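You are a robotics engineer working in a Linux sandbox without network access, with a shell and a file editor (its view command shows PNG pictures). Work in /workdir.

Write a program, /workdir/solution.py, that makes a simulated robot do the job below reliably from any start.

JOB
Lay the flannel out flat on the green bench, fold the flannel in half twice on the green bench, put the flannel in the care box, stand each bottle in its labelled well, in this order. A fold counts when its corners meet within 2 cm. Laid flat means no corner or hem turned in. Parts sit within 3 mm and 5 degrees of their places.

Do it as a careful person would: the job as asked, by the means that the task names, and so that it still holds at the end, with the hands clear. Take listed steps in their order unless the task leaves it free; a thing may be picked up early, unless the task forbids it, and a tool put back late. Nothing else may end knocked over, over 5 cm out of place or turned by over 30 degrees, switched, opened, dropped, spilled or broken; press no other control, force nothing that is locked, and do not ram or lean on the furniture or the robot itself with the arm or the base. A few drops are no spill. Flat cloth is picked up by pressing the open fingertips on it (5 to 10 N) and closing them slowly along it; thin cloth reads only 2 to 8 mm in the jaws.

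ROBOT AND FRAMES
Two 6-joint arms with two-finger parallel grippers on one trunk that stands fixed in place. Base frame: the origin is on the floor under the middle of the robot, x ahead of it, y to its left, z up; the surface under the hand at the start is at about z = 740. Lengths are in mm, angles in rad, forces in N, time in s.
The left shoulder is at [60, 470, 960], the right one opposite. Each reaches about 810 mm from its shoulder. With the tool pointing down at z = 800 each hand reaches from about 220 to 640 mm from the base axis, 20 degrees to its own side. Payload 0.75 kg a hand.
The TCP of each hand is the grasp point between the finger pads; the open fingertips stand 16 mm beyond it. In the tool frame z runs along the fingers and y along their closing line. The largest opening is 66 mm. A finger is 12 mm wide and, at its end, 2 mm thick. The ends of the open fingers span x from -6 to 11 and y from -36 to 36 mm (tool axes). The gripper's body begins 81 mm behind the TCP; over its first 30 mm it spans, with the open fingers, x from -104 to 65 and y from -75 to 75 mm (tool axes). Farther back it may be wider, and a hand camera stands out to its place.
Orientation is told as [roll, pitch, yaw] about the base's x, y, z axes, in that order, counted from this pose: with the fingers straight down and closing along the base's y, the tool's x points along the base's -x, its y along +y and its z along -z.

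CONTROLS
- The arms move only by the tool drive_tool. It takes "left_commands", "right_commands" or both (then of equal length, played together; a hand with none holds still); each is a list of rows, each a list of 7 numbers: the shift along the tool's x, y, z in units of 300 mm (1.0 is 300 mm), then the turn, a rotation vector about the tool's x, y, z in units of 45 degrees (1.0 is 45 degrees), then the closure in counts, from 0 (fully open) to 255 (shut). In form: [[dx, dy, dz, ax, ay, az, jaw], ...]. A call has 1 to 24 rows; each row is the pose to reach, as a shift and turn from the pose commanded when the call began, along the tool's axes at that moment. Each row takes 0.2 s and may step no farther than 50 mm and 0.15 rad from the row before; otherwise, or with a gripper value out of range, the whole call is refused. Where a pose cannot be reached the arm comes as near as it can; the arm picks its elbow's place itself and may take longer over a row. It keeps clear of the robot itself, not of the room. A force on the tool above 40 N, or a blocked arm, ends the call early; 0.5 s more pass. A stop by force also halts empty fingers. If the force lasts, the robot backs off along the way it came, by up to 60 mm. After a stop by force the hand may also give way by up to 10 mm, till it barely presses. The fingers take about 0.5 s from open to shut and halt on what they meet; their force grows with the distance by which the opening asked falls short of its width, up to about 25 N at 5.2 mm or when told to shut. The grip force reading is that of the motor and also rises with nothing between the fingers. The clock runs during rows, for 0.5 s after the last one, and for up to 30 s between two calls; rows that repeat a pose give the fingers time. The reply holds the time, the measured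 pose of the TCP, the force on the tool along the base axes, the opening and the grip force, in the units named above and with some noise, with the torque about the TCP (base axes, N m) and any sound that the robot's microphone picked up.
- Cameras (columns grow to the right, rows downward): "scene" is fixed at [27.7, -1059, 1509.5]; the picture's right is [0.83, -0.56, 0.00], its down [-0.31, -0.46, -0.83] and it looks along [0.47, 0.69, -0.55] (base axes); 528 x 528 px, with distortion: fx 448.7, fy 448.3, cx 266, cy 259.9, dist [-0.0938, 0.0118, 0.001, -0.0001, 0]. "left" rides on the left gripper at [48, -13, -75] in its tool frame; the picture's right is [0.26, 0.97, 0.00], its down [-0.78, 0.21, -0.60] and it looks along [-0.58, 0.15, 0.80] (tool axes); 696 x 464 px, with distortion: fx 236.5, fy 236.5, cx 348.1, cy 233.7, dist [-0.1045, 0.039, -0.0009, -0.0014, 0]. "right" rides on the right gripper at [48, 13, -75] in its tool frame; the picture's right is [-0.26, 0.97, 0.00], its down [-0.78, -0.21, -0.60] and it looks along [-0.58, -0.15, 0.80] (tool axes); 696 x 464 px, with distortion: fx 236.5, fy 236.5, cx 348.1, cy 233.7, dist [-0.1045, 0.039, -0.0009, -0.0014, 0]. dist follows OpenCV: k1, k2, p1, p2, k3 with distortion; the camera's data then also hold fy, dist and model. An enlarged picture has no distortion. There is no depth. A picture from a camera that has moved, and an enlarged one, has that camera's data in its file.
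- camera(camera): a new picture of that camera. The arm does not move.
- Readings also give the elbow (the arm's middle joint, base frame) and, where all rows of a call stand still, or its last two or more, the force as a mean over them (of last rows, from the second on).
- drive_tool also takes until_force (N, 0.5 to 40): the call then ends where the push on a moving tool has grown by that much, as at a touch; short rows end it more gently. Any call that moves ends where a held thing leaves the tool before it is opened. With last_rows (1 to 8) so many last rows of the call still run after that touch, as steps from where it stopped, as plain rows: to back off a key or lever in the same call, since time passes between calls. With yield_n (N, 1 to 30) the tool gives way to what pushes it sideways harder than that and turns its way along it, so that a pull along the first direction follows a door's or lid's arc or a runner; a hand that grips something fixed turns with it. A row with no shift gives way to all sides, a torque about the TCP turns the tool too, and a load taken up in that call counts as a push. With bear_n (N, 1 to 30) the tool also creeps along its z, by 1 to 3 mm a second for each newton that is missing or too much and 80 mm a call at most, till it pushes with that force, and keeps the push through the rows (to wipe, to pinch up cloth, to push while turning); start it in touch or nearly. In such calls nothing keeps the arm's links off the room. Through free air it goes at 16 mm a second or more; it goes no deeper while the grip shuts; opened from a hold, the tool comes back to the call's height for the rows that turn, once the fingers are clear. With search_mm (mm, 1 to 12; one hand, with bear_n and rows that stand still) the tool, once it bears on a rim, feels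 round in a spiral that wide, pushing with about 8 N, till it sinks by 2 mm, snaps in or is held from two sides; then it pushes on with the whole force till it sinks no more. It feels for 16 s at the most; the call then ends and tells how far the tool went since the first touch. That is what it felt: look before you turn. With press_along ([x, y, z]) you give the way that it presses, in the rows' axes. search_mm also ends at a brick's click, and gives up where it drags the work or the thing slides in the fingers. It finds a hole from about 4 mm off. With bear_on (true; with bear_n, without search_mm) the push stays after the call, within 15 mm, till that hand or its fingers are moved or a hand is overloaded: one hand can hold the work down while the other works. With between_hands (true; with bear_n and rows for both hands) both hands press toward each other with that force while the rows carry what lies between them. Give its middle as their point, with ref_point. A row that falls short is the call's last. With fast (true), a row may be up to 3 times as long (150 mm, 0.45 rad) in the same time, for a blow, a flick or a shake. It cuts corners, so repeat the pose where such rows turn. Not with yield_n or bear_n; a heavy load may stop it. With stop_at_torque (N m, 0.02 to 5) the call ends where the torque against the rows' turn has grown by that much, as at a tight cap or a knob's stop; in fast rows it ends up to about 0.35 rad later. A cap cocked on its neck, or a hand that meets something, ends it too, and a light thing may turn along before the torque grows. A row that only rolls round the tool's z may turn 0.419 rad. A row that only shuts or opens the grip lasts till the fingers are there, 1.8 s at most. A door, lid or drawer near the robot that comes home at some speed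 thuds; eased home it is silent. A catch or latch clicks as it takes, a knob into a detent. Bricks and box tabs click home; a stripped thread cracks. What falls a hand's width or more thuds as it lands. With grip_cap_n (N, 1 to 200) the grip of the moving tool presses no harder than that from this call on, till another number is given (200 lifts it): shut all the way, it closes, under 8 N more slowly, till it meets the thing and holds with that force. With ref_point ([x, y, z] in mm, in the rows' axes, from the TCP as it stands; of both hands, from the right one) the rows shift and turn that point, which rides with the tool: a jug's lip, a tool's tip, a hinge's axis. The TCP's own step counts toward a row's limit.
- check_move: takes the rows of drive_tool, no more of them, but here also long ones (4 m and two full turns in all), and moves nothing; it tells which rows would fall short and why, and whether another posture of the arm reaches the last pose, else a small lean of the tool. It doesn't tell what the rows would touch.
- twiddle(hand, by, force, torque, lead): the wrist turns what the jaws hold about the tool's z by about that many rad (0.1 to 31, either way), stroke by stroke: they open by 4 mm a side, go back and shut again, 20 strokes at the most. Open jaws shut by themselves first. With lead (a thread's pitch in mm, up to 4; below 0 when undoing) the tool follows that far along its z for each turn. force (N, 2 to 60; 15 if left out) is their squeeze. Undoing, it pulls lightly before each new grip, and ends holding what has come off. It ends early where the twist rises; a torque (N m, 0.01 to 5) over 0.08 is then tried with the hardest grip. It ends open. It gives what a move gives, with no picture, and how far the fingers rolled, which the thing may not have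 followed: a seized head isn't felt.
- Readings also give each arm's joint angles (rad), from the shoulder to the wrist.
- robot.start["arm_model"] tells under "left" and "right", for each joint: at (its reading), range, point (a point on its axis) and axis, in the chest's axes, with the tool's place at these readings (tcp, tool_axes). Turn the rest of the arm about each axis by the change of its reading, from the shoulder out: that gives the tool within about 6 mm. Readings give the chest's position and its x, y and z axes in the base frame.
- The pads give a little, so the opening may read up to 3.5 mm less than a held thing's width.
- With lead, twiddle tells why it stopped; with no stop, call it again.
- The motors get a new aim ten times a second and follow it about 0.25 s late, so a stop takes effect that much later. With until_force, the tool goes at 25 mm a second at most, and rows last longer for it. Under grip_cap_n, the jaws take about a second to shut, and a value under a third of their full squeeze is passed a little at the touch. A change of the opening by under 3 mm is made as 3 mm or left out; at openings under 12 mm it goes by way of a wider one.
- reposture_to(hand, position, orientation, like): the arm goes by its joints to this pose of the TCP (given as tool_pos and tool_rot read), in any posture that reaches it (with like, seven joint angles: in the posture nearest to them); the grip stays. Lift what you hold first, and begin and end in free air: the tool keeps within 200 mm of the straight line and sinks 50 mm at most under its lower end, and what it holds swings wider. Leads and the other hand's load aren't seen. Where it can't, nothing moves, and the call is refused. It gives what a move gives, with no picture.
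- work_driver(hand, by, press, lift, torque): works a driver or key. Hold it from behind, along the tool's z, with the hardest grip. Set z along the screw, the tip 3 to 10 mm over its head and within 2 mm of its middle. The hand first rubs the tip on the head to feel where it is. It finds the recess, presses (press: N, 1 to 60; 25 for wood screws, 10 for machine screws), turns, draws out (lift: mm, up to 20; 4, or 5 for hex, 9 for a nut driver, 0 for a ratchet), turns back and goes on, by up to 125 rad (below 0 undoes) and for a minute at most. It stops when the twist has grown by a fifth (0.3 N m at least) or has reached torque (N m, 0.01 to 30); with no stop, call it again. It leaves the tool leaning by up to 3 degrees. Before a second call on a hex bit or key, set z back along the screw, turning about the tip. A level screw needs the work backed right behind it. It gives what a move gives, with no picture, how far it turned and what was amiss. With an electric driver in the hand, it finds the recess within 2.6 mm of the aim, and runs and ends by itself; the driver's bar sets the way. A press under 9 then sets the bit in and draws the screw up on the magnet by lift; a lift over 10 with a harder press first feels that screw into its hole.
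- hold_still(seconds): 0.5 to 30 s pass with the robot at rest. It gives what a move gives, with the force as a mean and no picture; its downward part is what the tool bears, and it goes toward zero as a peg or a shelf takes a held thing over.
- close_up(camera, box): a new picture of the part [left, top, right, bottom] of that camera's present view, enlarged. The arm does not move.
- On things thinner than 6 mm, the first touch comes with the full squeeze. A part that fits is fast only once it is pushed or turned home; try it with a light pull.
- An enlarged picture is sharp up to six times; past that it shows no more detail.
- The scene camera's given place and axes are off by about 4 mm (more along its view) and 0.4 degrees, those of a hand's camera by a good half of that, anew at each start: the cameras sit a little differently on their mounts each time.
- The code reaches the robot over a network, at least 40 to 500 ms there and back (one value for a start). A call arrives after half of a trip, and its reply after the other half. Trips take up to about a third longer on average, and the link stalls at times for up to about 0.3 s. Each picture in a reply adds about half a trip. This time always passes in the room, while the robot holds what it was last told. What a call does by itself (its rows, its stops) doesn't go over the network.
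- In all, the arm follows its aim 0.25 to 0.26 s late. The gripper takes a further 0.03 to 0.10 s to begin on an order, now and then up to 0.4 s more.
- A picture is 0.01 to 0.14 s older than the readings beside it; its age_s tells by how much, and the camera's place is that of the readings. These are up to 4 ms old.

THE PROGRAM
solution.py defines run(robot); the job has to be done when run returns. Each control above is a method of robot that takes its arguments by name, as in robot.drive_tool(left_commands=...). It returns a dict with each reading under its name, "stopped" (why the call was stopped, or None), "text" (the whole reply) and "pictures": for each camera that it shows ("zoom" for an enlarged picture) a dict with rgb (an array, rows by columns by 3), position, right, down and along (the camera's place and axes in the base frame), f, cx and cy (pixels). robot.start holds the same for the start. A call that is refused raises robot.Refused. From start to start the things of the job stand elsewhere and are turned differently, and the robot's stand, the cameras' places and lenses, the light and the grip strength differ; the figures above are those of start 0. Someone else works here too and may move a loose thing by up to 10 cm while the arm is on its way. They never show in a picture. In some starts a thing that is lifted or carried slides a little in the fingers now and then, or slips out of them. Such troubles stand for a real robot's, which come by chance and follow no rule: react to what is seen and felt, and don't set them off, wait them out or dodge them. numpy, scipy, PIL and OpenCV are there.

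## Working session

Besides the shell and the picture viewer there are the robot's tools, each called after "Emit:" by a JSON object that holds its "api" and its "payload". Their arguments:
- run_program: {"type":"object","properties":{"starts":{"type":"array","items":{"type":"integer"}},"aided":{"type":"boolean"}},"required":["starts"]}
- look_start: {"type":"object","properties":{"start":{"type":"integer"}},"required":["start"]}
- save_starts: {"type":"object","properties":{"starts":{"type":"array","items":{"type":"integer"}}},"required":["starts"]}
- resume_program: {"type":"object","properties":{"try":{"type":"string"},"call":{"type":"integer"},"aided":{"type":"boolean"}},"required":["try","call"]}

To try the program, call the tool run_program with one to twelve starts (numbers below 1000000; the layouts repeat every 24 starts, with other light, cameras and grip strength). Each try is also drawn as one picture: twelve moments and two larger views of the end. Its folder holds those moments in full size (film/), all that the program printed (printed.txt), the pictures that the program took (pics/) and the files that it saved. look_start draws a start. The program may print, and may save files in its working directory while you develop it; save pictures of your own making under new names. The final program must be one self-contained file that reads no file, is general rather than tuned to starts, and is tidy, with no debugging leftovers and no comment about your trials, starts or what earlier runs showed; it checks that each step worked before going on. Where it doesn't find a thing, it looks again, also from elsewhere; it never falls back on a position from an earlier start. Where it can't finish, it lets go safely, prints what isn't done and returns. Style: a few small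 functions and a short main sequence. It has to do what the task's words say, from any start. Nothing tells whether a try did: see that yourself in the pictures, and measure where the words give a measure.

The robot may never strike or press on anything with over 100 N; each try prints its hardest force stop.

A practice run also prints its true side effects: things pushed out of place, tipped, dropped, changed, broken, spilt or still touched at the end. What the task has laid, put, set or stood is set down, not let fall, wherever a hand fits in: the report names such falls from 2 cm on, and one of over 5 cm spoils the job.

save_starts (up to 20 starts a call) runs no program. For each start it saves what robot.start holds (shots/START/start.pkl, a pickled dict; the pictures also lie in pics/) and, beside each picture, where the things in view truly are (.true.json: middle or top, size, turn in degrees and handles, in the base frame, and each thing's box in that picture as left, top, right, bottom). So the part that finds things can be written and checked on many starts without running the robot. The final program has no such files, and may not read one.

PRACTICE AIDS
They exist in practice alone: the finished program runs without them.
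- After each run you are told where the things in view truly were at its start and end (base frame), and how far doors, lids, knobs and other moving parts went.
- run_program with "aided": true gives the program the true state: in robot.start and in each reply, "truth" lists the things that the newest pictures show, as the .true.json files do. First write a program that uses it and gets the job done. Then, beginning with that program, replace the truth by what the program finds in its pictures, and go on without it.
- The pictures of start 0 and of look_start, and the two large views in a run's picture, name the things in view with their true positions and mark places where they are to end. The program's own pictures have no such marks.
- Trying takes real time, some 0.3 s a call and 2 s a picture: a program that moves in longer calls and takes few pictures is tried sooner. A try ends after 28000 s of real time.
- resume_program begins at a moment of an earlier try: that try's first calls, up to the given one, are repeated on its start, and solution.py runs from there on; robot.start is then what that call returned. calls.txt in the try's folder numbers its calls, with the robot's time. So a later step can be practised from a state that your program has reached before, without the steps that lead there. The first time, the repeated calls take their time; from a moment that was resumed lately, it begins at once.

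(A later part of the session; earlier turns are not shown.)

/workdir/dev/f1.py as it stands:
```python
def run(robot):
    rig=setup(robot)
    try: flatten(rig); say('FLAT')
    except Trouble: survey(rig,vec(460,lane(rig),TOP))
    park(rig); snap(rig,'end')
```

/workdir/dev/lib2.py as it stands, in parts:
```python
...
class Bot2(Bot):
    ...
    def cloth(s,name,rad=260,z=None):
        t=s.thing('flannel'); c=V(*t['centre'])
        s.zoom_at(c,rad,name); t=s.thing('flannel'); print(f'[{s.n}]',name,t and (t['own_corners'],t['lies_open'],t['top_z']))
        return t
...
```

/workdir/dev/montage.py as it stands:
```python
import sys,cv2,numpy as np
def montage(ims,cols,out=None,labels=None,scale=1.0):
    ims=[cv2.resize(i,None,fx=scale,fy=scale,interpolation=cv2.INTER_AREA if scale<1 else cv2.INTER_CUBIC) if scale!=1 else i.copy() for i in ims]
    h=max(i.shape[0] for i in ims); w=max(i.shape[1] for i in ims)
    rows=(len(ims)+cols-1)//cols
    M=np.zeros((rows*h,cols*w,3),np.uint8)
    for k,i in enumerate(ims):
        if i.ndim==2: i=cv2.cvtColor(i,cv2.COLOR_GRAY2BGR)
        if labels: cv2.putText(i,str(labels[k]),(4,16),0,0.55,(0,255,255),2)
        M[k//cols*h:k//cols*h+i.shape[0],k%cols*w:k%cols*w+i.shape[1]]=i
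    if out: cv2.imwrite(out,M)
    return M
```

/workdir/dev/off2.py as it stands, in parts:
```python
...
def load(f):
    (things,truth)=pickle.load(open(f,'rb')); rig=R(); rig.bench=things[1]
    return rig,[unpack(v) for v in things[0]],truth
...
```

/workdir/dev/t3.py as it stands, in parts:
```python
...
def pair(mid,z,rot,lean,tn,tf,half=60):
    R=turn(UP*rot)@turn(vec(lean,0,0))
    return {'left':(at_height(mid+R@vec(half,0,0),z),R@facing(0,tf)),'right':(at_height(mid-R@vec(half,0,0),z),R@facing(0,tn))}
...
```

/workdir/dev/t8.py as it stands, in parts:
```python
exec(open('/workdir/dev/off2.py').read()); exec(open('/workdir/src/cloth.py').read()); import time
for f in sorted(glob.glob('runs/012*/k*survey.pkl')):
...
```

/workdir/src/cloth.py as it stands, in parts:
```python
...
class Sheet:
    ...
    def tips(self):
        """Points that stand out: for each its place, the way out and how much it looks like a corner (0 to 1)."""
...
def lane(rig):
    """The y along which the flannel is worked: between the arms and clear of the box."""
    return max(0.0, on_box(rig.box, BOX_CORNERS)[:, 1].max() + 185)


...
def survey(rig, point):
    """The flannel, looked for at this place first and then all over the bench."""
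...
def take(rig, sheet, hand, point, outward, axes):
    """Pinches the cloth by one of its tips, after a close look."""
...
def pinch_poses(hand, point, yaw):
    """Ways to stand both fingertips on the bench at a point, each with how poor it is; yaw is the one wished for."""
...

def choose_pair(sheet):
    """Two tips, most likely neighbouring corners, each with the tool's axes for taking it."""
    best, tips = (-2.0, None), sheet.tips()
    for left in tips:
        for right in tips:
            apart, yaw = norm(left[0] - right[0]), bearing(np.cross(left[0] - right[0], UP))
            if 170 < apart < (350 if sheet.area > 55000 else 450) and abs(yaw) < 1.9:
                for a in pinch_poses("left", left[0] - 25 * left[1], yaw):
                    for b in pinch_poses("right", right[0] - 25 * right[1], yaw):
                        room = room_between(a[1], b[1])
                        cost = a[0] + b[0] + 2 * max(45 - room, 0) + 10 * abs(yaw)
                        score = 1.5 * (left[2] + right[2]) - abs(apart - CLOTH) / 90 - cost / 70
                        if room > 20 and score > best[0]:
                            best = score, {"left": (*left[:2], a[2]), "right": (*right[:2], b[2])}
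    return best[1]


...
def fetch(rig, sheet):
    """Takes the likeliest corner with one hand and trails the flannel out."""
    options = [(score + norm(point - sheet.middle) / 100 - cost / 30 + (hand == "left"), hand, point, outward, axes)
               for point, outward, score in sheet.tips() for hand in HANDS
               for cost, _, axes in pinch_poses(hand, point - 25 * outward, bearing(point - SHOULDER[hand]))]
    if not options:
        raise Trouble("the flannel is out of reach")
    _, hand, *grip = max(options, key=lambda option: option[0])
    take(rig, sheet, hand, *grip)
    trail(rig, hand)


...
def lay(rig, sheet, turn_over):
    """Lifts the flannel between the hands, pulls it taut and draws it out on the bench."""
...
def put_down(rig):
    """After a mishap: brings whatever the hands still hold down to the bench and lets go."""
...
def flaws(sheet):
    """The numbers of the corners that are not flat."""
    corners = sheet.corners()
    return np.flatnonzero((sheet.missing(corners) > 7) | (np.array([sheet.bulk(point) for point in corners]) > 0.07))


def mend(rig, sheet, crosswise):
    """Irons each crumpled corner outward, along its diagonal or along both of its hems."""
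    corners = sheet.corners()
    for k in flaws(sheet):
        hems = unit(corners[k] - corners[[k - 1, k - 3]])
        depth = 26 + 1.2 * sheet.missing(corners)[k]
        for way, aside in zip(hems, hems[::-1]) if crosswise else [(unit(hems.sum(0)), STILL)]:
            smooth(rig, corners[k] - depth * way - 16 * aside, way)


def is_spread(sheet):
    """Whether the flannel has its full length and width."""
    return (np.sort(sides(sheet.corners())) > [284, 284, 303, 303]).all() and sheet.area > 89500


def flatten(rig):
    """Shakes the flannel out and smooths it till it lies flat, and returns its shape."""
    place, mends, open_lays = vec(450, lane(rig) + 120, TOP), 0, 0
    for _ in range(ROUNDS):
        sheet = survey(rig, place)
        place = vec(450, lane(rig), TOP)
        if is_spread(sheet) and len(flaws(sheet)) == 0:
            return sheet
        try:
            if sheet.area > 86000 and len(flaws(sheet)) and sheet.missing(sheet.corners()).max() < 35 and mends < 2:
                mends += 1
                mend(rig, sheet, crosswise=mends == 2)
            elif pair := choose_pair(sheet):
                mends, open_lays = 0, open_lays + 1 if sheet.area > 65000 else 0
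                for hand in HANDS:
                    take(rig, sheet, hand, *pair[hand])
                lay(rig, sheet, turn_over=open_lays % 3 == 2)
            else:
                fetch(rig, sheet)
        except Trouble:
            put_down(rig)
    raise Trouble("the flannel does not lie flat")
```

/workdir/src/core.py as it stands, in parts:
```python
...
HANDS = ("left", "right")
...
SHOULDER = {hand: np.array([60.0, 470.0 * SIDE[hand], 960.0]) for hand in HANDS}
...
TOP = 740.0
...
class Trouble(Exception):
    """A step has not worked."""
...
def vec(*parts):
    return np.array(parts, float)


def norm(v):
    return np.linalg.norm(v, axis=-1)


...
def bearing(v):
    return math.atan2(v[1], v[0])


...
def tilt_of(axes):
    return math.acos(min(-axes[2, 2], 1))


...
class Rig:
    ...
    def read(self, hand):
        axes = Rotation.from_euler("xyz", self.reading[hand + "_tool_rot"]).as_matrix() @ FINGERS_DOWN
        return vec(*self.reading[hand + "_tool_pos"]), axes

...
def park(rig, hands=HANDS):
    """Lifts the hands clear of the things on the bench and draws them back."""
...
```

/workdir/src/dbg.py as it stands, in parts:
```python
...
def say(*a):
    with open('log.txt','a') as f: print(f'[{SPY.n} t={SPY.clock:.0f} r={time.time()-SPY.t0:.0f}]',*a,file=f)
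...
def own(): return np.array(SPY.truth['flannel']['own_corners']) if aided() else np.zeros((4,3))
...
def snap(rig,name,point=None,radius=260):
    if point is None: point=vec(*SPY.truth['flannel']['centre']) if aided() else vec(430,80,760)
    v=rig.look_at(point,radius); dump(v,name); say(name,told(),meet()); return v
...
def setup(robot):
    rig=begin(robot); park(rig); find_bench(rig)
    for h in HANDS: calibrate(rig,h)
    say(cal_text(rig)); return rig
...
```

```bash
cd /workdir && cat src/dbg.py && cat b.sh x.sh r.sh s.sh l.sh && cat dev/f1.py dev/gl.py && cat dev/mb.py
```

```text
# ================= development aids
import pickle, time, traceback, re
np.set_printoptions(precision=1, suppress=True, linewidth=220, legacy='1.25')
X,Y,Z0=AHEAD,LEFT,STILL
class Spy:
    def __init__(s, robot):
        s.r=robot; s.start=robot.start; s.Refused=robot.Refused; s.n=0; s.truth={}; s.t0=time.time(); s.clock=0; s.note(robot.start)
    def note(s, r):
        s.last=r
        for t in r.get('truth') or []:
            s.truth.setdefault(t['name'],{}).update(t)
        if 'clock' in r: s.clock=r['clock']
    def __getattr__(s, name):
        f=getattr(s.r,name)
        def call(**k):
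            r=f(**k); s.n+=1; s.note(r)
            for h in HANDS:
                j=r.get(h+'_joint angles')
                if j and name=='drive_tool' and h+'_commands' in k and (abs(j[4])>1.9 or abs(j[5])<.12 or j[5]<0 or abs(j[6])>2.8): say('WRIST',h,j,r[h+'_tool_pos'])
            if name=='reposture_to': say('REPOSTURE',k['hand'],r[k['hand']+'_joint angles'])
            if r.get('stopped'): say('STOP', r['stopped'][:130])
            if name=='drive_tool':
                t=' | '.join(l for l in r['text'].split('\n') if not re.match(r'^(clock|left_|right_|chest)',l) and l.strip())
                if not r.get('stopped') and re.search('short|near|reach|limit|thud|sound|slid|slip|felt|sank',t): say('TEXT',t[:260])
            return r
        return call
SPY=RIG=None
def say(*a):
    with open('log.txt','a') as f: print(f'[{SPY.n} t={SPY.clock:.0f} r={time.time()-SPY.t0:.0f}]',*a,file=f)
def dump(view,name):
    im=view.rgb if hasattr(view,'rgb') else view
    cv2.imwrite(f'v{SPY.n:03d}_{name}.jpg',np.clip(im,0,255).astype(np.uint8)[...,::-1],[1,92])
def keep(name,*things):
    def small(t):
        if isinstance(t,View):
            t=copy.copy(t); t.rgb=np.clip(t.rgb,0,255).astype(np.uint8); return dict(t.__dict__)
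        if isinstance(t,(list,tuple)): return [small(u) for u in t]
        return t
    pickle.dump([small(things),copy.deepcopy(SPY.truth)],open(f'k{SPY.n:03d}_{name}.pkl','wb'))
def aided(): return 'flannel' in SPY.truth
def own(): return np.array(SPY.truth['flannel']['own_corners']) if aided() else np.zeros((4,3))
def told():
    t=SPY.truth.get('flannel'); return f"{np.array(t['own_corners']).astype(int).tolist()} open {t['lies_open']} top {t['top_z']}" if t else ''
def meet():
    c=own(); return np.sort(norm(c[:,None]-c)[np.triu_indices(4,1)]).round().astype(int).tolist()
def snap(rig,name,point=None,radius=260):
    if point is None: point=vec(*SPY.truth['flannel']['centre']) if aided() else vec(430,80,760)
    v=rig.look_at(point,radius); dump(v,name); say(name,told(),meet()); return v
def gaps(rig): return [rig.opening(h) for h in HANDS]
def state(rig,h,tag):
    r=rig.reading; say(tag,h,'tip',rig.tip(h),'tilt %.0f'%np.degrees(tilt_of(rig.pose(h)[1])),'gap',r[h+'_finger_gap'],'F',r[h+'_ft_force'])
def cal_text(rig): return 'CAL='+repr(dict(error={k:np.round(v,5).tolist() for k,v in rig.error.items()},bench=np.round(rig.bench,2).tolist(),box=np.round(rig.box,4).tolist()))
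def cal_load(rig,c):
    rig.error={k:np.array(v) for k,v in c['error'].items()}; rig.bench=np.array(c['bench']); rig.box=np.array(c['box'])
def begin(robot):
    global SPY,RIG
    SPY=Spy(robot); RIG=Rig(SPY); return RIG
def setup(robot):
    rig=begin(robot); park(rig); find_bench(rig)
    for h in HANDS: calibrate(rig,h)
    say(cal_text(rig)); return rig
def wrap(name,after=None,before=None):
    f=globals().get(name)
    if f is None: return
    def g(*a,**k):
        if before: before(*a,**k)
        r=f(*a,**k)
        if after: after(r,*a,**k)
        return r
    globals()[name]=g
_ti=Trouble.__init__
def _t(s,*a): _ti(s,*a); say('TROUBLE',*a)
Trouble.__init__=_t
_si=Sheet.__init__
def _s(s,rig,views,*a): s.views=views; _si(s,rig,views,*a)
Sheet.__init__=_s
def plan_view(sheet,half=230):
    "rectified views side by side with the outline"
    g=grid(sheet.middle,half,1,1); out=[]
    best=max(sheet.views,key=lambda v:is_orange(v.from_above(g)).mean()-2*(v.from_above(g).max(-1)<45).mean()+.03*(v.camera=='scene'))
    im=np.clip(best.from_above(g),0,255).astype(np.uint8)[::-1,::-1].copy()
    px=lambda p:(int(half-(p[1]-sheet.middle[1])),int(half-(p[0]-sheet.middle[0])))
    for p in sheet.outline[::3]: cv2.circle(im,px(p),0,(255,255,255))
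    for p in own(): cv2.circle(im,px(p),4,(0,0,255),1)
    return im,px
def _survey(s,rig,*a):
    keep('survey',s.views,rig.bench); c=s.corners()
    say('survey area %.0f'%s.area,'sides',sides(c).round(),'miss',s.missing(c).round(),'bulk',[round(s.bulk(p),2) for p in c],told())
    im,px=plan_view(s)
    for p,o,sc in s.tips(): cv2.putText(im,'%.1f'%sc,px(p+o*14+Y*12),0,.45,(255,255,0),1)
    dump(im,'survey')
wrap('survey',_survey)
wrap('choose_pair',lambda r,s: say('pair',r and [(t[0][:2].round().tolist(),'true' if norm((own()-t[0])[:,:2]).min()<14 else 'no',round(tilt_of(t[2]),2)) for t in r.values()]))
wrap('pinch',lambda r,rig,poses,gap,*a: say('pinch',r,gap,[(h[0],p[0][:2].round().tolist(),rig.opening(h),'d',int(norm((own()-p[0])[:,:2]).min())) for h,p in poses.items()]))
wrap('stretch',lambda r,rig,p: say('stretched to',int(span(rig)),gaps(rig),rig.reading['left_ft_force'],rig.reading['right_ft_force']),lambda rig,p: say('stretch from',int(span(rig))))
wrap('put_down',None,lambda rig: say('put_down',gaps(rig)))
wrap('trail',None,lambda rig,h: say('trail',h))
wrap('lay',None,lambda rig,s,turn_over: say('lay flip' if turn_over else 'lay'))
wrap('mend',None,lambda rig,s,crosswise: say('mend',flaws(s),crosswise))
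#!/bin/bash
cd /workdir; cat src/core.py $(for f in "${@:1:$#-1}"; do echo src/$f.py; done) src/dbg.py dev/${@: -1}.py > solution.py; python3 -m py_compile solution.py
#!/bin/bash
# ./x.sh eN calibration-run
cd /workdir; (cat dev/gl.py dev/$1.py; python3 dev/cal.py runs/$2) > dev/x.py; ./b.sh $(cat dev/parts) x
#!/bin/bash
# show newest run's log and make its montage
cd /workdir; d=$(ls -d runs/* | tail -1); date +%T; echo $d; grep -v -E 'CAL=|fit ' $d/log.txt | cut -c1-${3:-230}; python3 dev/mv.py "$d/v*.jpg" ${1:-4} ${2:-0.7}
#!/bin/bash
# one line per start of a batch
cd /workdir; date +%T
for d in $(ls -dv runs/$1_*); do echo "${d#*start}: $(grep -E 'survey area|\] (lay|mend|trail|FLAT|TROUBLE|REPOST|put_down)' $d/log.txt | sed -E 's/.*open 0?([0-9.]+) .*/\1/; s/.*lay flip/F/; s/.*\] lay/L/; s/.*mend.*/m/; s/.*trail.*/t/; s/.*FLAT/FLAT/; s/.*TROUBLE.*/!/; s/.*REPOST.*/R/; s/.*put_down.*/p/' | tr '\n' ' ')"; done
#!/bin/bash
# logs of a batch: ./l.sh 044 'pattern' width
cd /workdir; date +%T; for d in $(ls -dv runs/$1_*); do echo "== $d"; grep -E "${2:-.}" $d/log.txt | grep -v CAL= | cut -c1-${3:-220}; done
def run(robot):
    rig=setup(robot)
    try: flatten(rig); say('FLAT')
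    except Trouble: survey(rig,vec(460,lane(rig),TOP))
    park(rig); snap(rig,'end')
def hview(rig,h,p,name):
    "close oblique look by a hand, cropped round p"
    t,a=reaching(h,at_height(p,0),0,.35); rig.gap[h]=OPEN
    rig.move({h:[(at_height(p,0)+95*unit(UP-a[:,2])-25*level(p-SHOULDER[h]),a)]}); v=rig.look(h); u=v.project(p).astype(int)
    x,y=np.clip(u[0]-90,0,516),np.clip(u[1]-90,0,284); dump(v.rgb[y:y+180,x:x+180],name); say(name,told())
def best_axes(h,p,yaw):
    return min([o for y in (yaw,yaw+math.pi,yaw-math.pi) for o in pinch_poses(h,p,y)],key=lambda o:o[0])[2]
# montage of a batch: mb.py 044 name lastN cols scale [starts]
import sys,glob,cv2,os,re,numpy as np
sys.path.insert(0,'/workdir/dev')
from montage import montage
b,name,n,cols,sc=sys.argv[1],sys.argv[2],int(sys.argv[3]),int(sys.argv[4]),float(sys.argv[5])
ds=sorted(glob.glob(f'/workdir/runs/{b}_*'),key=lambda d:int(d.split('start')[1]))
if len(sys.argv)>6: ds=[d for d in ds if d.split('start')[1] in sys.argv[6].split(',')]
ims=[];labs=[]
for d in ds:
    f=[x for x in sorted(glob.glob(d+'/v*.jpg')) if re.search('_('+name+').jpg',x)]
    f=f[-n:] if n>0 else f[:-n]
    for x in f:
        i=cv2.imread(x); ims.append(cv2.resize(i,None,fx=500/max(i.shape[:2]),fy=500/max(i.shape[:2]),interpolation=cv2.INTER_AREA)); labs.append(d.split('start')[1]+' '+os.path.basename(x)[1:-4])
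    for _ in range(abs(n)-len(f) if abs(n)<=cols else 0): ims.append(np.zeros((500,500,3),np.uint8)); labs.append('')
montage(ims,cols,'/workdir/dev/m0.png',labs,sc); print(len(ims))
```

```bash
cd /workdir && ./s.sh 047; ./s.sh 046; python3 dev/mb.py 047 survey 8 8 0.35 0,4,6,10; ls dev/*.png
```

```text
16:16:31
0: .17 t .35 L .77 L .96 m .97 m .97 F .9 L 1.0 m 1.0 m .99 L .99 m ! 1.0 
1: .28 L .52 L .97 FLAT 
3: .24 L .49 L .97 L .97 m 1.0 FLAT 
4: .24 t .39 L .87 L .95 m .98 m .98 F .89 L .85 L .62 L .83 L .86 F ! .81 
5: .28 t .39 L .47 ! p .48 L .86 L .98 m 1.0 m .99 FLAT 
6: .23 t .41 L .59 L .97 m .98 m .97 L .97 F .96 L .89 L .91 F .76 L ! .68 
9: .25 t .5 L .68 L .9 L .95 m .95 m .9 F .8 L .95 m .98 m .99 L ! .96 
10: .24 t .58 L .7 L .89 L .95 m .97 m .97 F .98 m .98 m .91 t .37 L ! .72 
11: .22 t .37 L .48 L .47 t .37 ! p .38 L .46 L .79 L .71 F .57 L .76 L ! .77 
14: .23 t .52 L .69 L .98 m .99 FLAT 
19: .22 t .27 L .57 ! p .56 L .82 L .95 m .97 m .88 F .9 L .98 m 1.0 m ! .99 
21: .23 t .45 L .89 L .99 m .97 m .91 t .45 L .98 m .99 L .96 m .98 m ! .97 
16:16:31
0: .17 t .37 .51 .89 .98 .74 ! p .74 ! p ! .89 
1: .28 .52 .92 .92 .93 .92 .92 ! .92 
2: .24 .42 .46 .98 FLAT 
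3: .24 .52 .93 .97 .99 .98 .94 ! .97 
4: .24 t .38 ! p .38 ! p .38 ! p .38 ! p .38 ! p .38 ! p ! .38 
5: .28 t .37 .54 .75 .77 .78 .83 ! .82 
6: .23 t .41 .63 .99 .99 1.0 1.0 ! .98 
8: .24 t .64 .98 .96 1.0 FLAT 
9: .25 t .58 .63 .98 FLAT 
10: .24 t .51 ! p .52 ! p .54 ! p ! ! ! ! ! ! ! ! 
11: .22 t .37 .51 .81 .91 .95 .94 ! .96 
13: .23 t .41 .51 .98 1.0 .98 FLAT 
32
dev/m0.png
dev/m1.png
```

View /workdir/dev/m0.png

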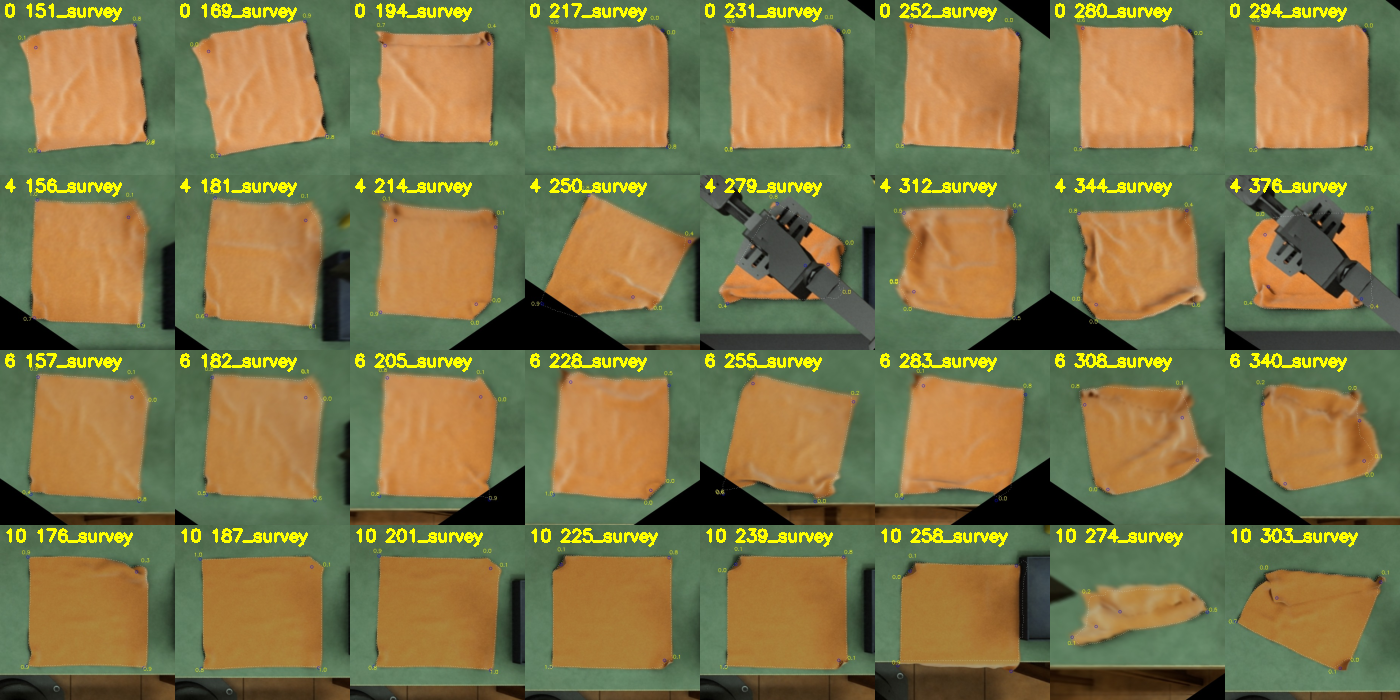

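```bash
cd /workdir && python3 - <<'E'
import pickle,glob
f=sorted(glob.glob('runs/047_start10/k*survey.pkl'))
for x in f[5:8]:
    a=pickle.load(open(x,'rb')); print(x,a[1]['flannel'])
E
python3 - <<'E'
s=open('/workdir/src/cloth.py').read()
s=s.replace('''def choose_pair(sheet):''','''def tip_poses(hand, tip, yaw):
    """The like for pinching a tip; a pleat that runs across a corner would leave it dog-eared."""
    point, outward, square = tip
    allowed = 0.3 + min(square, 0.45)
    return [(cost + 120 * max(abs(axes[:, 1] @ outward) - allowed, 0), cover, axes)
            for cost, cover, axes in pinch_poses(hand, point - 25 * outward, yaw)]


def choose_pair(sheet):''')
s=s.replace('''                for a in pinch_poses("left", left[0] - 25 * left[1], yaw):
                    for b in pinch_poses("right", right[0] - 25 * right[1], yaw):''','''                rights = tip_poses("right", right, yaw)
                for a in tip_poses("left", left, yaw):
                    for b in rights:''')
s=s.replace('''    options = [(score + norm(point - sheet.middle) / 100 - cost / 30 + (hand == "left"), hand, point, outward, axes)
               for point, outward, score in sheet.tips() for hand in HANDS
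               for cost, _, axes in pinch_poses(hand, point - 25 * outward, bearing(point - SHOULDER[hand]))]''','''    options = [(tip[2] + norm(tip[0] - sheet.middle) / 100 - cost / 30 + (hand == "left"), hand, *tip[:2], axes)
               for tip in sheet.tips() for hand in HANDS
               for cost, _, axes in tip_poses(hand, tip, bearing(tip[0] - SHOULDER[hand]))]''')
i=s.index('def mend('); j=s.index('def is_spread')
s=s[:i]+s[j:]
i=s.index('def flatten(')
s=s[:i]+'''def flatten(rig):
    """Shakes the flannel out and smooths it till it lies flat, and returns its shape."""
    place, open_lays = vec(450, lane(rig) + 120, TOP), 0
    for _ in range(7):
        sheet = survey(rig, place)
        place = vec(450, lane(rig), TOP)
        if is_spread(sheet) and len(flaws(sheet)) == 0:
            return sheet
        open_lays += sheet.area > 84000
        if open_lays == 2:
            break
        try:
            if pair := choose_pair(sheet):
                for hand in HANDS:
                    take(rig, sheet, hand, *pair[hand])
                lay(rig, sheet, turn_over=False)
            else:
                fetch(rig, sheet)
        except Trouble:
            put_down(rig)
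    raise Trouble("the flannel does not lie flat")
'''
open('/workdir/src/cloth.py','w').write(s)
d=open('/workdir/src/dbg.py').read()
d=d.replace("""round(tilt_of(t[2]),2)) for t in r.values()]))""","""round(tilt_of(t[2]),2),'along %.2f'%abs(t[2][:,1]@t[1]),'c%d'%norm((own()-t[0])[:,:2]).argmin()) for t in r.values()]))""")
open('/workdir/src/dbg.py','w').write(d)
open('/workdir/dev/f1.py','w').write('''def run(robot):
    rig=setup(robot)
    try: flatten(rig); say('FLAT')
    except Trouble: pass
    park(rig); snap(rig,'end')
''')
E
./b.sh cloth f1
```

```text
runs/047_start10/k187_survey.pkl {'name': 'flannel', 'centre': [470.0, -8.0, 741.0], 'corners': [[322.0, 148.0, 742.0], [324.0, -161.0, 741.0], [589.0, -165.0, 749.0], [611.0, 151.0, 741.0]], 'top_z': 749.0, 'own_corners': [[611.0, 151.0, 741.0], [322.0, 148.0, 742.0], [324.0, -161.0, 741.0], [590.0, -143.0, 741.0]], 'lies_open': 0.97}
runs/047_start10/k201_survey.pkl {'name': 'flannel', 'centre': [491.0, -37.0, 741.0], 'corners': [[339.0, -182.0, 741.0], [613.0, -195.0, 741.0], [640.0, 112.0, 741.0], [349.0, 125.0, 742.0]], 'top_z': 751.0, 'own_corners': [[640.0, 112.0, 741.0], [349.0, 125.0, 742.0], [339.0, -182.0, 741.0], [607.0, -182.0, 741.0]], 'lies_open': 0.97}
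runs/047_start10/k225_survey.pkl {'name': 'flannel', 'centre': [506.0, 9.0, 741.0], 'corners': [[362.0, 167.0, 741.0], [376.0, -145.0, 750.0], [649.0, -145.0, 747.0], [653.0, 134.0, 750.0]], 'top_z': 771.0, 'own_corners': [[362.0, 167.0, 741.0], [631.0, 139.0, 771.0], [649.0, -145.0, 747.0], [379.0, -133.0, 755.0]], 'lies_open': 0.98}
```

Emit:
{"api": "run_program", "payload": {"starts": [0,2,4,5,6,8,9,10,11,13,19,21], "aided": true}}

```text
start 0: the program ran to its end; ended at 229 s after 136 calls; force stops 0; side effects: none; picture: runs/054_start0/film.png
truly, at the start (base frame, mm): flannel middle [448.0, 121.0, 763.0], its own corners [[504.0, 111.0, 741.0], [465.0, 24.0, 741.0], [409.0, 71.0, 741.0], [458.0, 191.0, 766.0]], 17% lying open; green bench top [498.0, -180.0, 740.0], turned -90.0 degrees; care box top [368.0, -444.0, 744.0], turned -90.0 degrees; polish bottle middle [713.0, -410.0, 791.0], turned 87.0 degrees; oil bottle middle [665.0, -357.0, 785.0], turned 58.0 degrees; care box middle [368.0, -470.0, 756.0], turned -90.0 degrees
truly, at the end (base frame, mm): flannel middle [438.0, 13.0, 741.0], its own corners [[278.0, -125.0, 746.0], [288.0, 168.0, 743.0], [599.0, 147.0, 741.0], [586.0, -141.0, 741.0]], 98% lying open; green bench top [498.0, -180.0, 740.0], turned -90.0 degrees; care box top [368.0, -444.0, 744.0], turned -90.0 degrees; polish bottle middle [713.0, -410.0, 791.0], turned 87.0 degrees; oil bottle middle [665.0, -357.0, 785.0], turned 58.0 degrees; blue plug middle [416.0, 490.0, 747.0], turned -90.0 degrees; blue plug middle [416.0, 610.0, 747.0], turned -90.0 degrees; white plug middle [410.0, 659.0, 746.0], turned -90.0 degrees; care box middle [368.0, -470.0, 756.0], turned -90.0 degrees

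start 2: the program ran to its end; ended at 401 s after 233 calls; force stops 0; side effects: none; picture: runs/054_start2/film.png
truly, at the start (base frame, mm): flannel middle [394.0, 102.0, 763.0], its own corners [[455.0, 103.0, 741.0], [478.0, 40.0, 763.0], [357.0, 38.0, 741.0], [364.0, 232.0, 741.0]], 24% lying open; green bench top [498.0, -130.0, 740.0], turned -90.0 degrees; care box top [368.0, -394.0, 744.0], turned -90.0 degrees; polish bottle middle [616.0, -368.0, 791.0], turned 53.0 degrees; oil bottle middle [696.0, -484.0, 785.0], turned -8.0 degrees; care box middle [368.0, -420.0, 756.0], turned -90.0 degrees
truly, at the end (base frame, mm): flannel middle [382.0, 42.0, 743.0], its own corners [[281.0, -140.0, 742.0], [563.0, -57.0, 747.0], [476.0, 84.0, 744.0], [218.0, 152.0, 742.0]], 84% lying open; green bench top [498.0, -130.0, 740.0], turned -90.0 degrees; care box top [368.0, -394.0, 744.0], turned -90.0 degrees; polish bottle middle [616.0, -368.0, 791.0], turned 53.0 degrees; oil bottle middle [696.0, -484.0, 785.0], turned -8.0 degrees; blue plug middle [416.0, 540.0, 747.0], turned -90.0 degrees; care box middle [368.0, -420.0, 756.0], turned -90.0 degrees; blue lead middle [299.0, 600.0, 743.0]; blue plug middle [416.0, 660.0, 747.0], turned -90.0 degrees; white plug middle [410.0, 709.0, 746.0], turned -90.0 degrees

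start 4: the program ran to its end; ended at 342 s after 189 calls; force stops 0; side effects: none; picture: runs/054_start4/film.png
truly, at the start (base frame, mm): flannel middle [460.0, 199.0, 765.0], its own corners [[501.0, 184.0, 741.0], [438.0, 103.0, 741.0], [414.0, 166.0, 742.0], [473.0, 348.0, 742.0]], 24% lying open; green bench top [498.0, -80.0, 740.0], turned -90.0 degrees; care box top [368.0, -344.0, 744.0], turned -90.0 degrees; polish bottle middle [630.0, -526.0, 791.0], turned 46.0 degrees; oil bottle middle [573.0, -292.0, 785.0], turned -140.0 degrees; care box middle [368.0, -370.0, 756.0], turned -90.0 degrees
truly, at the end (base frame, mm): flannel middle [443.0, -6.0, 742.0], its own corners [[591.0, 145.0, 744.0], [306.0, 151.0, 747.0], [295.0, -162.0, 741.0], [580.0, -163.0, 741.0]], 98% lying open; green bench top [498.0, -80.0, 740.0], turned -90.0 degrees; care box top [368.0, -344.0, 744.0], turned -90.0 degrees; polish bottle middle [630.0, -526.0, 791.0], turned 46.0 degrees; oil bottle middle [573.0, -292.0, 785.0], turned -140.0 degrees; blue plug middle [416.0, 590.0, 747.0], turned -90.0 degrees; blue lead middle [299.0, 650.0, 743.0]; blue plug middle [416.0, 710.0, 747.0], turned -90.0 degrees; white plug middle [409.0, 759.0, 746.0], turned -90.0 degrees; saddle middle [408.0, -880.0, 747.0], turned -95.0 degrees

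start 5: the program ran to its end; ended at 402 s after 216 calls; force stops 0; side effects: none; picture: runs/054_start5/film.png
truly, at the start (base frame, mm): flannel middle [389.0, 224.0, 762.0], its own corners [[458.0, 216.0, 741.0], [446.0, 133.0, 750.0], [367.0, 173.0, 741.0], [372.0, 380.0, 750.0]], 28% lying open; green bench top [548.0, -30.0, 740.0], turned -90.0 degrees; care box top [418.0, -294.0, 744.0], turned -90.0 degrees; polish bottle middle [599.0, -290.0, 791.0], turned -104.0 degrees; oil bottle middle [685.0, -476.0, 785.0], turned -107.0 degrees; saddle middle [458.0, -830.0, 747.0], turned -95.0 degrees; saddle middle [508.0, -830.0, 747.0], turned -91.0 degrees; tailpiece middle [523.0, -885.0, 747.0], turned -92.0 degrees; saddle middle [558.0, -830.0, 747.0], turned -87.0 degrees; bridge bar middle [523.0, -945.0, 745.0], turned -88.0 degrees; saddle middle [608.0, -830.0, 747.0], turned -83.0 degrees; wooden thumb rest middle [628.0, -915.0, 748.0], turned -90.0 degrees
truly, at the end (base frame, mm): flannel middle [433.0, 1.0, 742.0], its own corners [[285.0, -155.0, 741.0], [571.0, -149.0, 743.0], [580.0, 159.0, 741.0], [285.0, 158.0, 741.0]], 100% lying open; green bench top [548.0, -30.0, 740.0], turned -90.0 degrees; care box top [418.0, -294.0, 744.0], turned -90.0 degrees; polish bottle middle [599.0, -290.0, 791.0], turned -104.0 degrees; oil bottle middle [685.0, -476.0, 785.0], turned -107.0 degrees; blue plug middle [466.0, 640.0, 747.0], turned -90.0 degrees; blue lead middle [349.0, 700.0, 743.0]; blue plug middle [466.0, 760.0, 747.0], turned -90.0 degrees

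start 6: the program ran to its end; ended at 355 s after 191 calls; force stops 0; side effects: none; picture: runs/054_start6/film.png
truly, at the start (base frame, mm): flannel middle [501.0, 163.0, 764.0], its own corners [[552.0, 144.0, 741.0], [515.0, 48.0, 748.0], [477.0, 132.0, 750.0], [505.0, 312.0, 742.0]], 23% lying open; green bench top [548.0, -130.0, 740.0], turned -90.0 degrees; care box top [418.0, -394.0, 744.0], turned -90.0 degrees; polish bottle middle [671.0, -431.0, 791.0], turned -66.0 degrees; oil bottle middle [664.0, -347.0, 785.0], turned 124.0 degrees; saddle middle [458.0, -930.0, 747.0], turned -95.0 degrees; saddle middle [508.0, -930.0, 747.0], turned -91.0 degrees; saddle middle [558.0, -930.0, 747.0], turned -87.0 degrees; tailpiece middle [523.0, -985.0, 747.0], turned -92.0 degrees; care box middle [418.0, -420.0, 756.0], turned -90.0 degrees
truly, at the end (base frame, mm): flannel middle [425.0, 3.0, 742.0], its own corners [[579.0, -143.0, 748.0], [303.0, -145.0, 741.0], [273.0, 150.0, 742.0], [541.0, 150.0, 750.0]], 96% lying open; green bench top [548.0, -130.0, 740.0], turned -90.0 degrees; care box top [418.0, -394.0, 744.0], turned -90.0 degrees; polish bottle middle [671.0, -431.0, 791.0], turned -66.0 degrees; oil bottle middle [664.0, -347.0, 785.0], turned 124.0 degrees; blue lead middle [349.0, 600.0, 743.0]; blue plug middle [466.0, 540.0, 747.0], turned -90.0 degrees; blue plug middle [466.0, 660.0, 747.0], turned -90.0 degrees

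start 8: the program ran to its end; ended at 499 s after 258 calls; force stops 0; side effects: none; picture: runs/054_start8/film.png
truly, at the start (base frame, mm): flannel middle [387.0, 231.0, 759.0], its own corners [[428.0, 244.0, 741.0], [416.0, 144.0, 756.0], [347.0, 180.0, 741.0], [316.0, 356.0, 741.0]], 24% lying open; green bench top [498.0, -80.0, 740.0], turned -90.0 degrees; care box top [368.0, -344.0, 744.0], turned -90.0 degrees; polish bottle middle [633.0, -211.0, 791.0], turned -65.0 degrees; oil bottle middle [541.0, -353.0, 785.0], turned -165.0 degrees; care box middle [368.0, -370.0, 756.0], turned -90.0 degrees
truly, at the end (base frame, mm): flannel middle [434.0, 20.0, 743.0], its own corners [[332.0, 184.0, 742.0], [588.0, 158.0, 745.0], [570.0, -148.0, 741.0], [318.0, -113.0, 741.0]], 94% lying open; green bench top [498.0, -80.0, 740.0], turned -90.0 degrees; care box top [368.0, -344.0, 744.0], turned -90.0 degrees; polish bottle middle [633.0, -211.0, 791.0], turned -65.0 degrees; oil bottle middle [541.0, -353.0, 785.0], turned -165.0 degrees; care box middle [368.0, -370.0, 756.0], turned -90.0 degrees; blue plug middle [416.0, 590.0, 747.0], turned -90.0 degrees; blue lead middle [299.0, 650.0, 743.0]; blue plug middle [416.0, 710.0, 747.0], turned -90.0 degrees

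start 9: the program ran to its end; ended at 265 s after 167 calls; force stops 0; side effects: none; picture: runs/054_start9/film.png
truly, at the start (base frame, mm): flannel middle [495.0, 362.0, 763.0], its own corners [[532.0, 371.0, 741.0], [522.0, 273.0, 741.0], [460.0, 315.0, 741.0], [452.0, 494.0, 742.0]], 25% lying open; green bench top [598.0, 20.0, 740.0], turned -90.0 degrees; care box top [468.0, -244.0, 744.0], turned -90.0 degrees; polish bottle middle [709.0, -231.0, 791.0], turned 159.0 degrees; oil bottle middle [734.0, -336.0, 785.0], turned 10.0 degrees; saddle middle [508.0, -780.0, 747.0], turned -95.0 degrees; height wheel middle [463.0, -845.0, 744.0], turned -90.0 degrees; saddle middle [558.0, -780.0, 747.0], turned -91.0 degrees; tailpiece middle [573.0, -835.0, 747.0], turned -92.0 degrees; saddle middle [608.0, -780.0, 747.0], turned -87.0 degrees; bridge bar middle [573.0, -895.0, 745.0], turned -88.0 degrees; saddle middle [658.0, -780.0, 747.0], turned -83.0 degrees
truly, at the end (base frame, mm): flannel middle [475.0, 50.0, 742.0], its own corners [[620.0, 209.0, 741.0], [629.0, -55.0, 741.0], [327.0, -108.0, 741.0], [309.0, 185.0, 742.0]], 98% lying open; green bench top [598.0, 20.0, 740.0], turned -90.0 degrees; care box top [468.0, -244.0, 744.0], turned -90.0 degrees; polish bottle middle [709.0, -231.0, 791.0], turned 159.0 degrees; oil bottle middle [734.0, -336.0, 785.0], turned 10.0 degrees; blue lead middle [399.0, 750.0, 743.0]; care box middle [468.0, -270.0, 756.0], turned -90.0 degrees; blue plug middle [516.0, 690.0, 747.0], turned -90.0 degrees

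start 10: the program ran to its end; ended at 447 s after 248 calls; force stops 0; side effects: none; picture: runs/054_start10/film.png
truly, at the start (base frame, mm): flannel middle [456.0, 218.0, 766.0], its own corners [[498.0, 197.0, 741.0], [421.0, 123.0, 741.0], [430.0, 179.0, 741.0], [494.0, 366.0, 756.0]], 24% lying open; green bench top [598.0, -80.0, 740.0], turned -90.0 degrees; care box top [468.0, -344.0, 744.0], turned -90.0 degrees; polish bottle middle [757.0, -342.0, 791.0], turned -23.0 degrees; oil bottle middle [651.0, -315.0, 785.0], turned 169.0 degrees; saddle middle [508.0, -880.0, 747.0], turned -95.0 degrees; height wheel middle [463.0, -945.0, 744.0], turned -90.0 degrees; saddle middle [558.0, -880.0, 747.0], turned -91.0 degrees
truly, at the end (base frame, mm): flannel middle [468.0, -1.0, 742.0], its own corners [[557.0, 153.0, 742.0], [325.0, 149.0, 742.0], [325.0, -149.0, 741.0], [602.0, -134.0, 741.0]], 88% lying open; green bench top [598.0, -80.0, 740.0], turned -90.0 degrees; care box top [468.0, -344.0, 744.0], turned -90.0 degrees; polish bottle middle [757.0, -342.0, 791.0], turned -23.0 degrees; oil bottle middle [651.0, -315.0, 785.0], turned 169.0 degrees; blue lead middle [399.0, 650.0, 743.0]; care box middle [468.0, -370.0, 756.0], turned -90.0 degrees; blue plug middle [516.0, 590.0, 747.0], turned -90.0 degrees; blue plug middle [516.0, 710.0, 747.0], turned -90.0 degrees; white plug middle [509.0, 759.0, 746.0], turned -90.0 degrees

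start 11: the program ran to its end; ended at 364 s after 205 calls; force stops 0; side effects: none; picture: runs/054_start11/film.png
truly, at the start (base frame, mm): flannel middle [526.0, 308.0, 762.0], its own corners [[567.0, 295.0, 741.0], [504.0, 212.0, 741.0], [444.0, 307.0, 745.0], [533.0, 444.0, 741.0]], 22% lying open; green bench top [548.0, -30.0, 740.0], turned -90.0 degrees; care box top [418.0, -294.0, 744.0], turned -90.0 degrees; polish bottle middle [657.0, -338.0, 791.0], turned 15.0 degrees; oil bottle middle [662.0, -428.0, 785.0], turned 119.0 degrees; saddle middle [458.0, -830.0, 747.0], turned -95.0 degrees; height wheel middle [413.0, -895.0, 744.0], turned -90.0 degrees; saddle middle [508.0, -830.0, 747.0], turned -91.0 degrees; tailpiece middle [523.0, -885.0, 747.0], turned -92.0 degrees; saddle middle [558.0, -830.0, 747.0], turned -87.0 degrees; bridge bar middle [523.0, -945.0, 745.0], turned -88.0 degrees
truly, at the end (base frame, mm): flannel middle [415.0, 7.0, 744.0], its own corners [[287.0, 173.0, 741.0], [550.0, 145.0, 761.0], [544.0, -156.0, 742.0], [276.0, -113.0, 741.0]], 91% lying open; green bench top [548.0, -30.0, 740.0], turned -90.0 degrees; care box top [434.0, -317.0, 744.0], turned -91.0 degrees; polish bottle middle [657.0, -338.0, 791.0], turned 15.0 degrees; oil bottle middle [662.0, -428.0, 785.0], turned 119.0 degrees; blue lead middle [349.0, 700.0, 743.0]; care box middle [434.0, -343.0, 756.0], turned -91.0 degrees; blue plug middle [466.0, 640.0, 747.0], turned -90.0 degrees

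start 13: the program ran to its end; ended at 262 s after 156 calls; force stops 0; side effects: none; picture: runs/054_start13/film.png
truly, at the start (base frame, mm): flannel middle [464.0, 234.0, 765.0], its own corners [[506.0, 218.0, 741.0], [471.0, 122.0, 749.0], [418.0, 205.0, 741.0], [458.0, 384.0, 756.0]], 23% lying open; green bench top [498.0, -80.0, 740.0], turned -90.0 degrees; care box top [368.0, -344.0, 744.0], turned -90.0 degrees; polish bottle middle [613.0, -206.0, 791.0], turned -37.0 degrees; oil bottle middle [668.0, -443.0, 785.0], turned -127.0 degrees; saddle middle [408.0, -880.0, 747.0], turned -95.0 degrees; height wheel middle [363.0, -945.0, 744.0], turned -90.0 degrees; saddle middle [458.0, -880.0, 747.0], turned -91.0 degrees; saddle middle [508.0, -880.0, 747.0], turned -87.0 degrees; tailpiece middle [473.0, -935.0, 747.0], turned -92.0 degrees; saddle middle [558.0, -880.0, 747.0], turned -83.0 degrees; care box middle [368.0, -370.0, 756.0], turned -90.0 degrees; wooden thumb rest middle [578.0, -965.0, 748.0], turned -90.0 degrees
truly, at the end (base frame, mm): flannel middle [439.0, -5.0, 742.0], its own corners [[291.0, -159.0, 744.0], [566.0, -158.0, 764.0], [584.0, 146.0, 741.0], [312.0, 141.0, 741.0]], 98% lying open; green bench top [498.0, -80.0, 740.0], turned -90.0 degrees; care box top [368.0, -344.0, 744.0], turned -90.0 degrees; polish bottle middle [613.0, -206.0, 791.0], turned -37.0 degrees; oil bottle middle [668.0, -443.0, 785.0], turned -127.0 degrees; blue plug middle [416.0, 590.0, 747.0], turned -90.0 degrees; blue lead middle [299.0, 650.0, 743.0]; care box middle [368.0, -370.0, 756.0], turned -90.0 degrees; blue plug middle [416.0, 710.0, 747.0], turned -90.0 degrees; white plug middle [410.0, 759.0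, 746.0], turned -90.0 degrees

start 19: the program ran to its end; ended at 491 s after 249 calls; force stops 0; side effects: none; picture: runs/054_start19/film.png
truly, at the start (base frame, mm): flannel middle [453.0, 261.0, 764.0], its own corners [[490.0, 243.0, 741.0], [412.0, 181.0, 741.0], [406.0, 224.0, 741.0], [419.0, 387.0, 769.0]], 22% lying open; green bench top [548.0, -30.0, 740.0], turned -90.0 degrees; care box top [418.0, -294.0, 744.0], turned -90.0 degrees; polish bottle middle [687.0, -327.0, 791.0], turned 180.0 degrees; oil bottle middle [577.0, -341.0, 785.0], turned -72.0 degrees; saddle middle [458.0, -830.0, 747.0], turned -95.0 degrees; height wheel middle [413.0, -895.0, 744.0], turned -90.0 degrees; saddle middle [508.0, -830.0, 747.0], turned -91.0 degrees; tailpiece middle [523.0, -885.0, 747.0], turned -92.0 degrees; saddle middle [558.0, -830.0, 747.0], turned -87.0 degrees; bridge bar middle [523.0, -945.0, 745.0], turned -88.0 degrees; saddle middle [608.0, -830.0, 747.0], turned -83.0 degrees
truly, at the end (base frame, mm): flannel middle [532.0, -22.0, 748.0], its own corners [[467.0, -165.0, 741.0], [574.0, -151.0, 741.0], [601.0, 88.0, 756.0], [531.0, 0.0, 748.0]], 37% lying open; green bench top [548.0, -30.0, 740.0], turned -90.0 degrees; care box top [417.0, -295.0, 744.0], turned -90.0 degrees; polish bottle middle [687.0, -327.0, 791.0], turned 180.0 degrees; oil bottle middle [577.0, -341.0, 785.0], turned -72.0 degrees; care box middle [418.0, -321.0, 756.0], turned -90.0 degrees

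start 21: the program ran to its end; ended at 289 s after 167 calls; force stops 0; side effects: none; picture: runs/054_start21/film.png
truly, at the start (base frame, mm): flannel middle [438.0, 212.0, 766.0], its own corners [[482.0, 210.0, 741.0], [453.0, 115.0, 741.0], [422.0, 167.0, 743.0], [412.0, 361.0, 748.0]], 23% lying open; green bench top [548.0, -30.0, 740.0], turned -90.0 degrees; care box top [418.0, -294.0, 744.0], turned -90.0 degrees; polish bottle middle [650.0, -289.0, 791.0], turned 113.0 degrees; oil bottle middle [662.0, -366.0, 785.0], turned -59.0 degrees; saddle middle [458.0, -830.0, 747.0], turned -95.0 degrees; height wheel middle [413.0, -895.0, 744.0], turned -90.0 degrees; saddle middle [508.0, -830.0, 747.0], turned -91.0 degrees; tailpiece middle [523.0, -885.0, 747.0], turned -92.0 degrees; saddle middle [558.0, -830.0, 747.0], turned -87.0 degrees; bridge bar middle [523.0, -945.0, 745.0], turned -88.0 degrees; saddle middle [608.0, -830.0, 747.0], turned -83.0 degrees
truly, at the end (base frame, mm): flannel middle [445.0, 5.0, 742.0], its own corners [[598.0, 147.0, 741.0], [584.0, -140.0, 744.0], [297.0, -145.0, 744.0], [293.0, 146.0, 741.0]], 93% lying open; green bench top [548.0, -30.0, 740.0], turned -90.0 degrees; care box top [418.0, -294.0, 744.0], turned -90.0 degrees; polish bottle middle [650.0, -289.0, 791.0], turned 113.0 degrees; oil bottle middle [662.0, -366.0, 785.0], turned -59.0 degrees; blue lead middle [349.0, 700.0, 743.0]; care box middle [418.0, -320.0, 756.0], turned -90.0 degrees; blue plug middle [466.0, 640.0, 747.0], turned -90.0 degrees; blue plug middle [466.0, 760.0, 747.0], turned -90.0 degrees
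```

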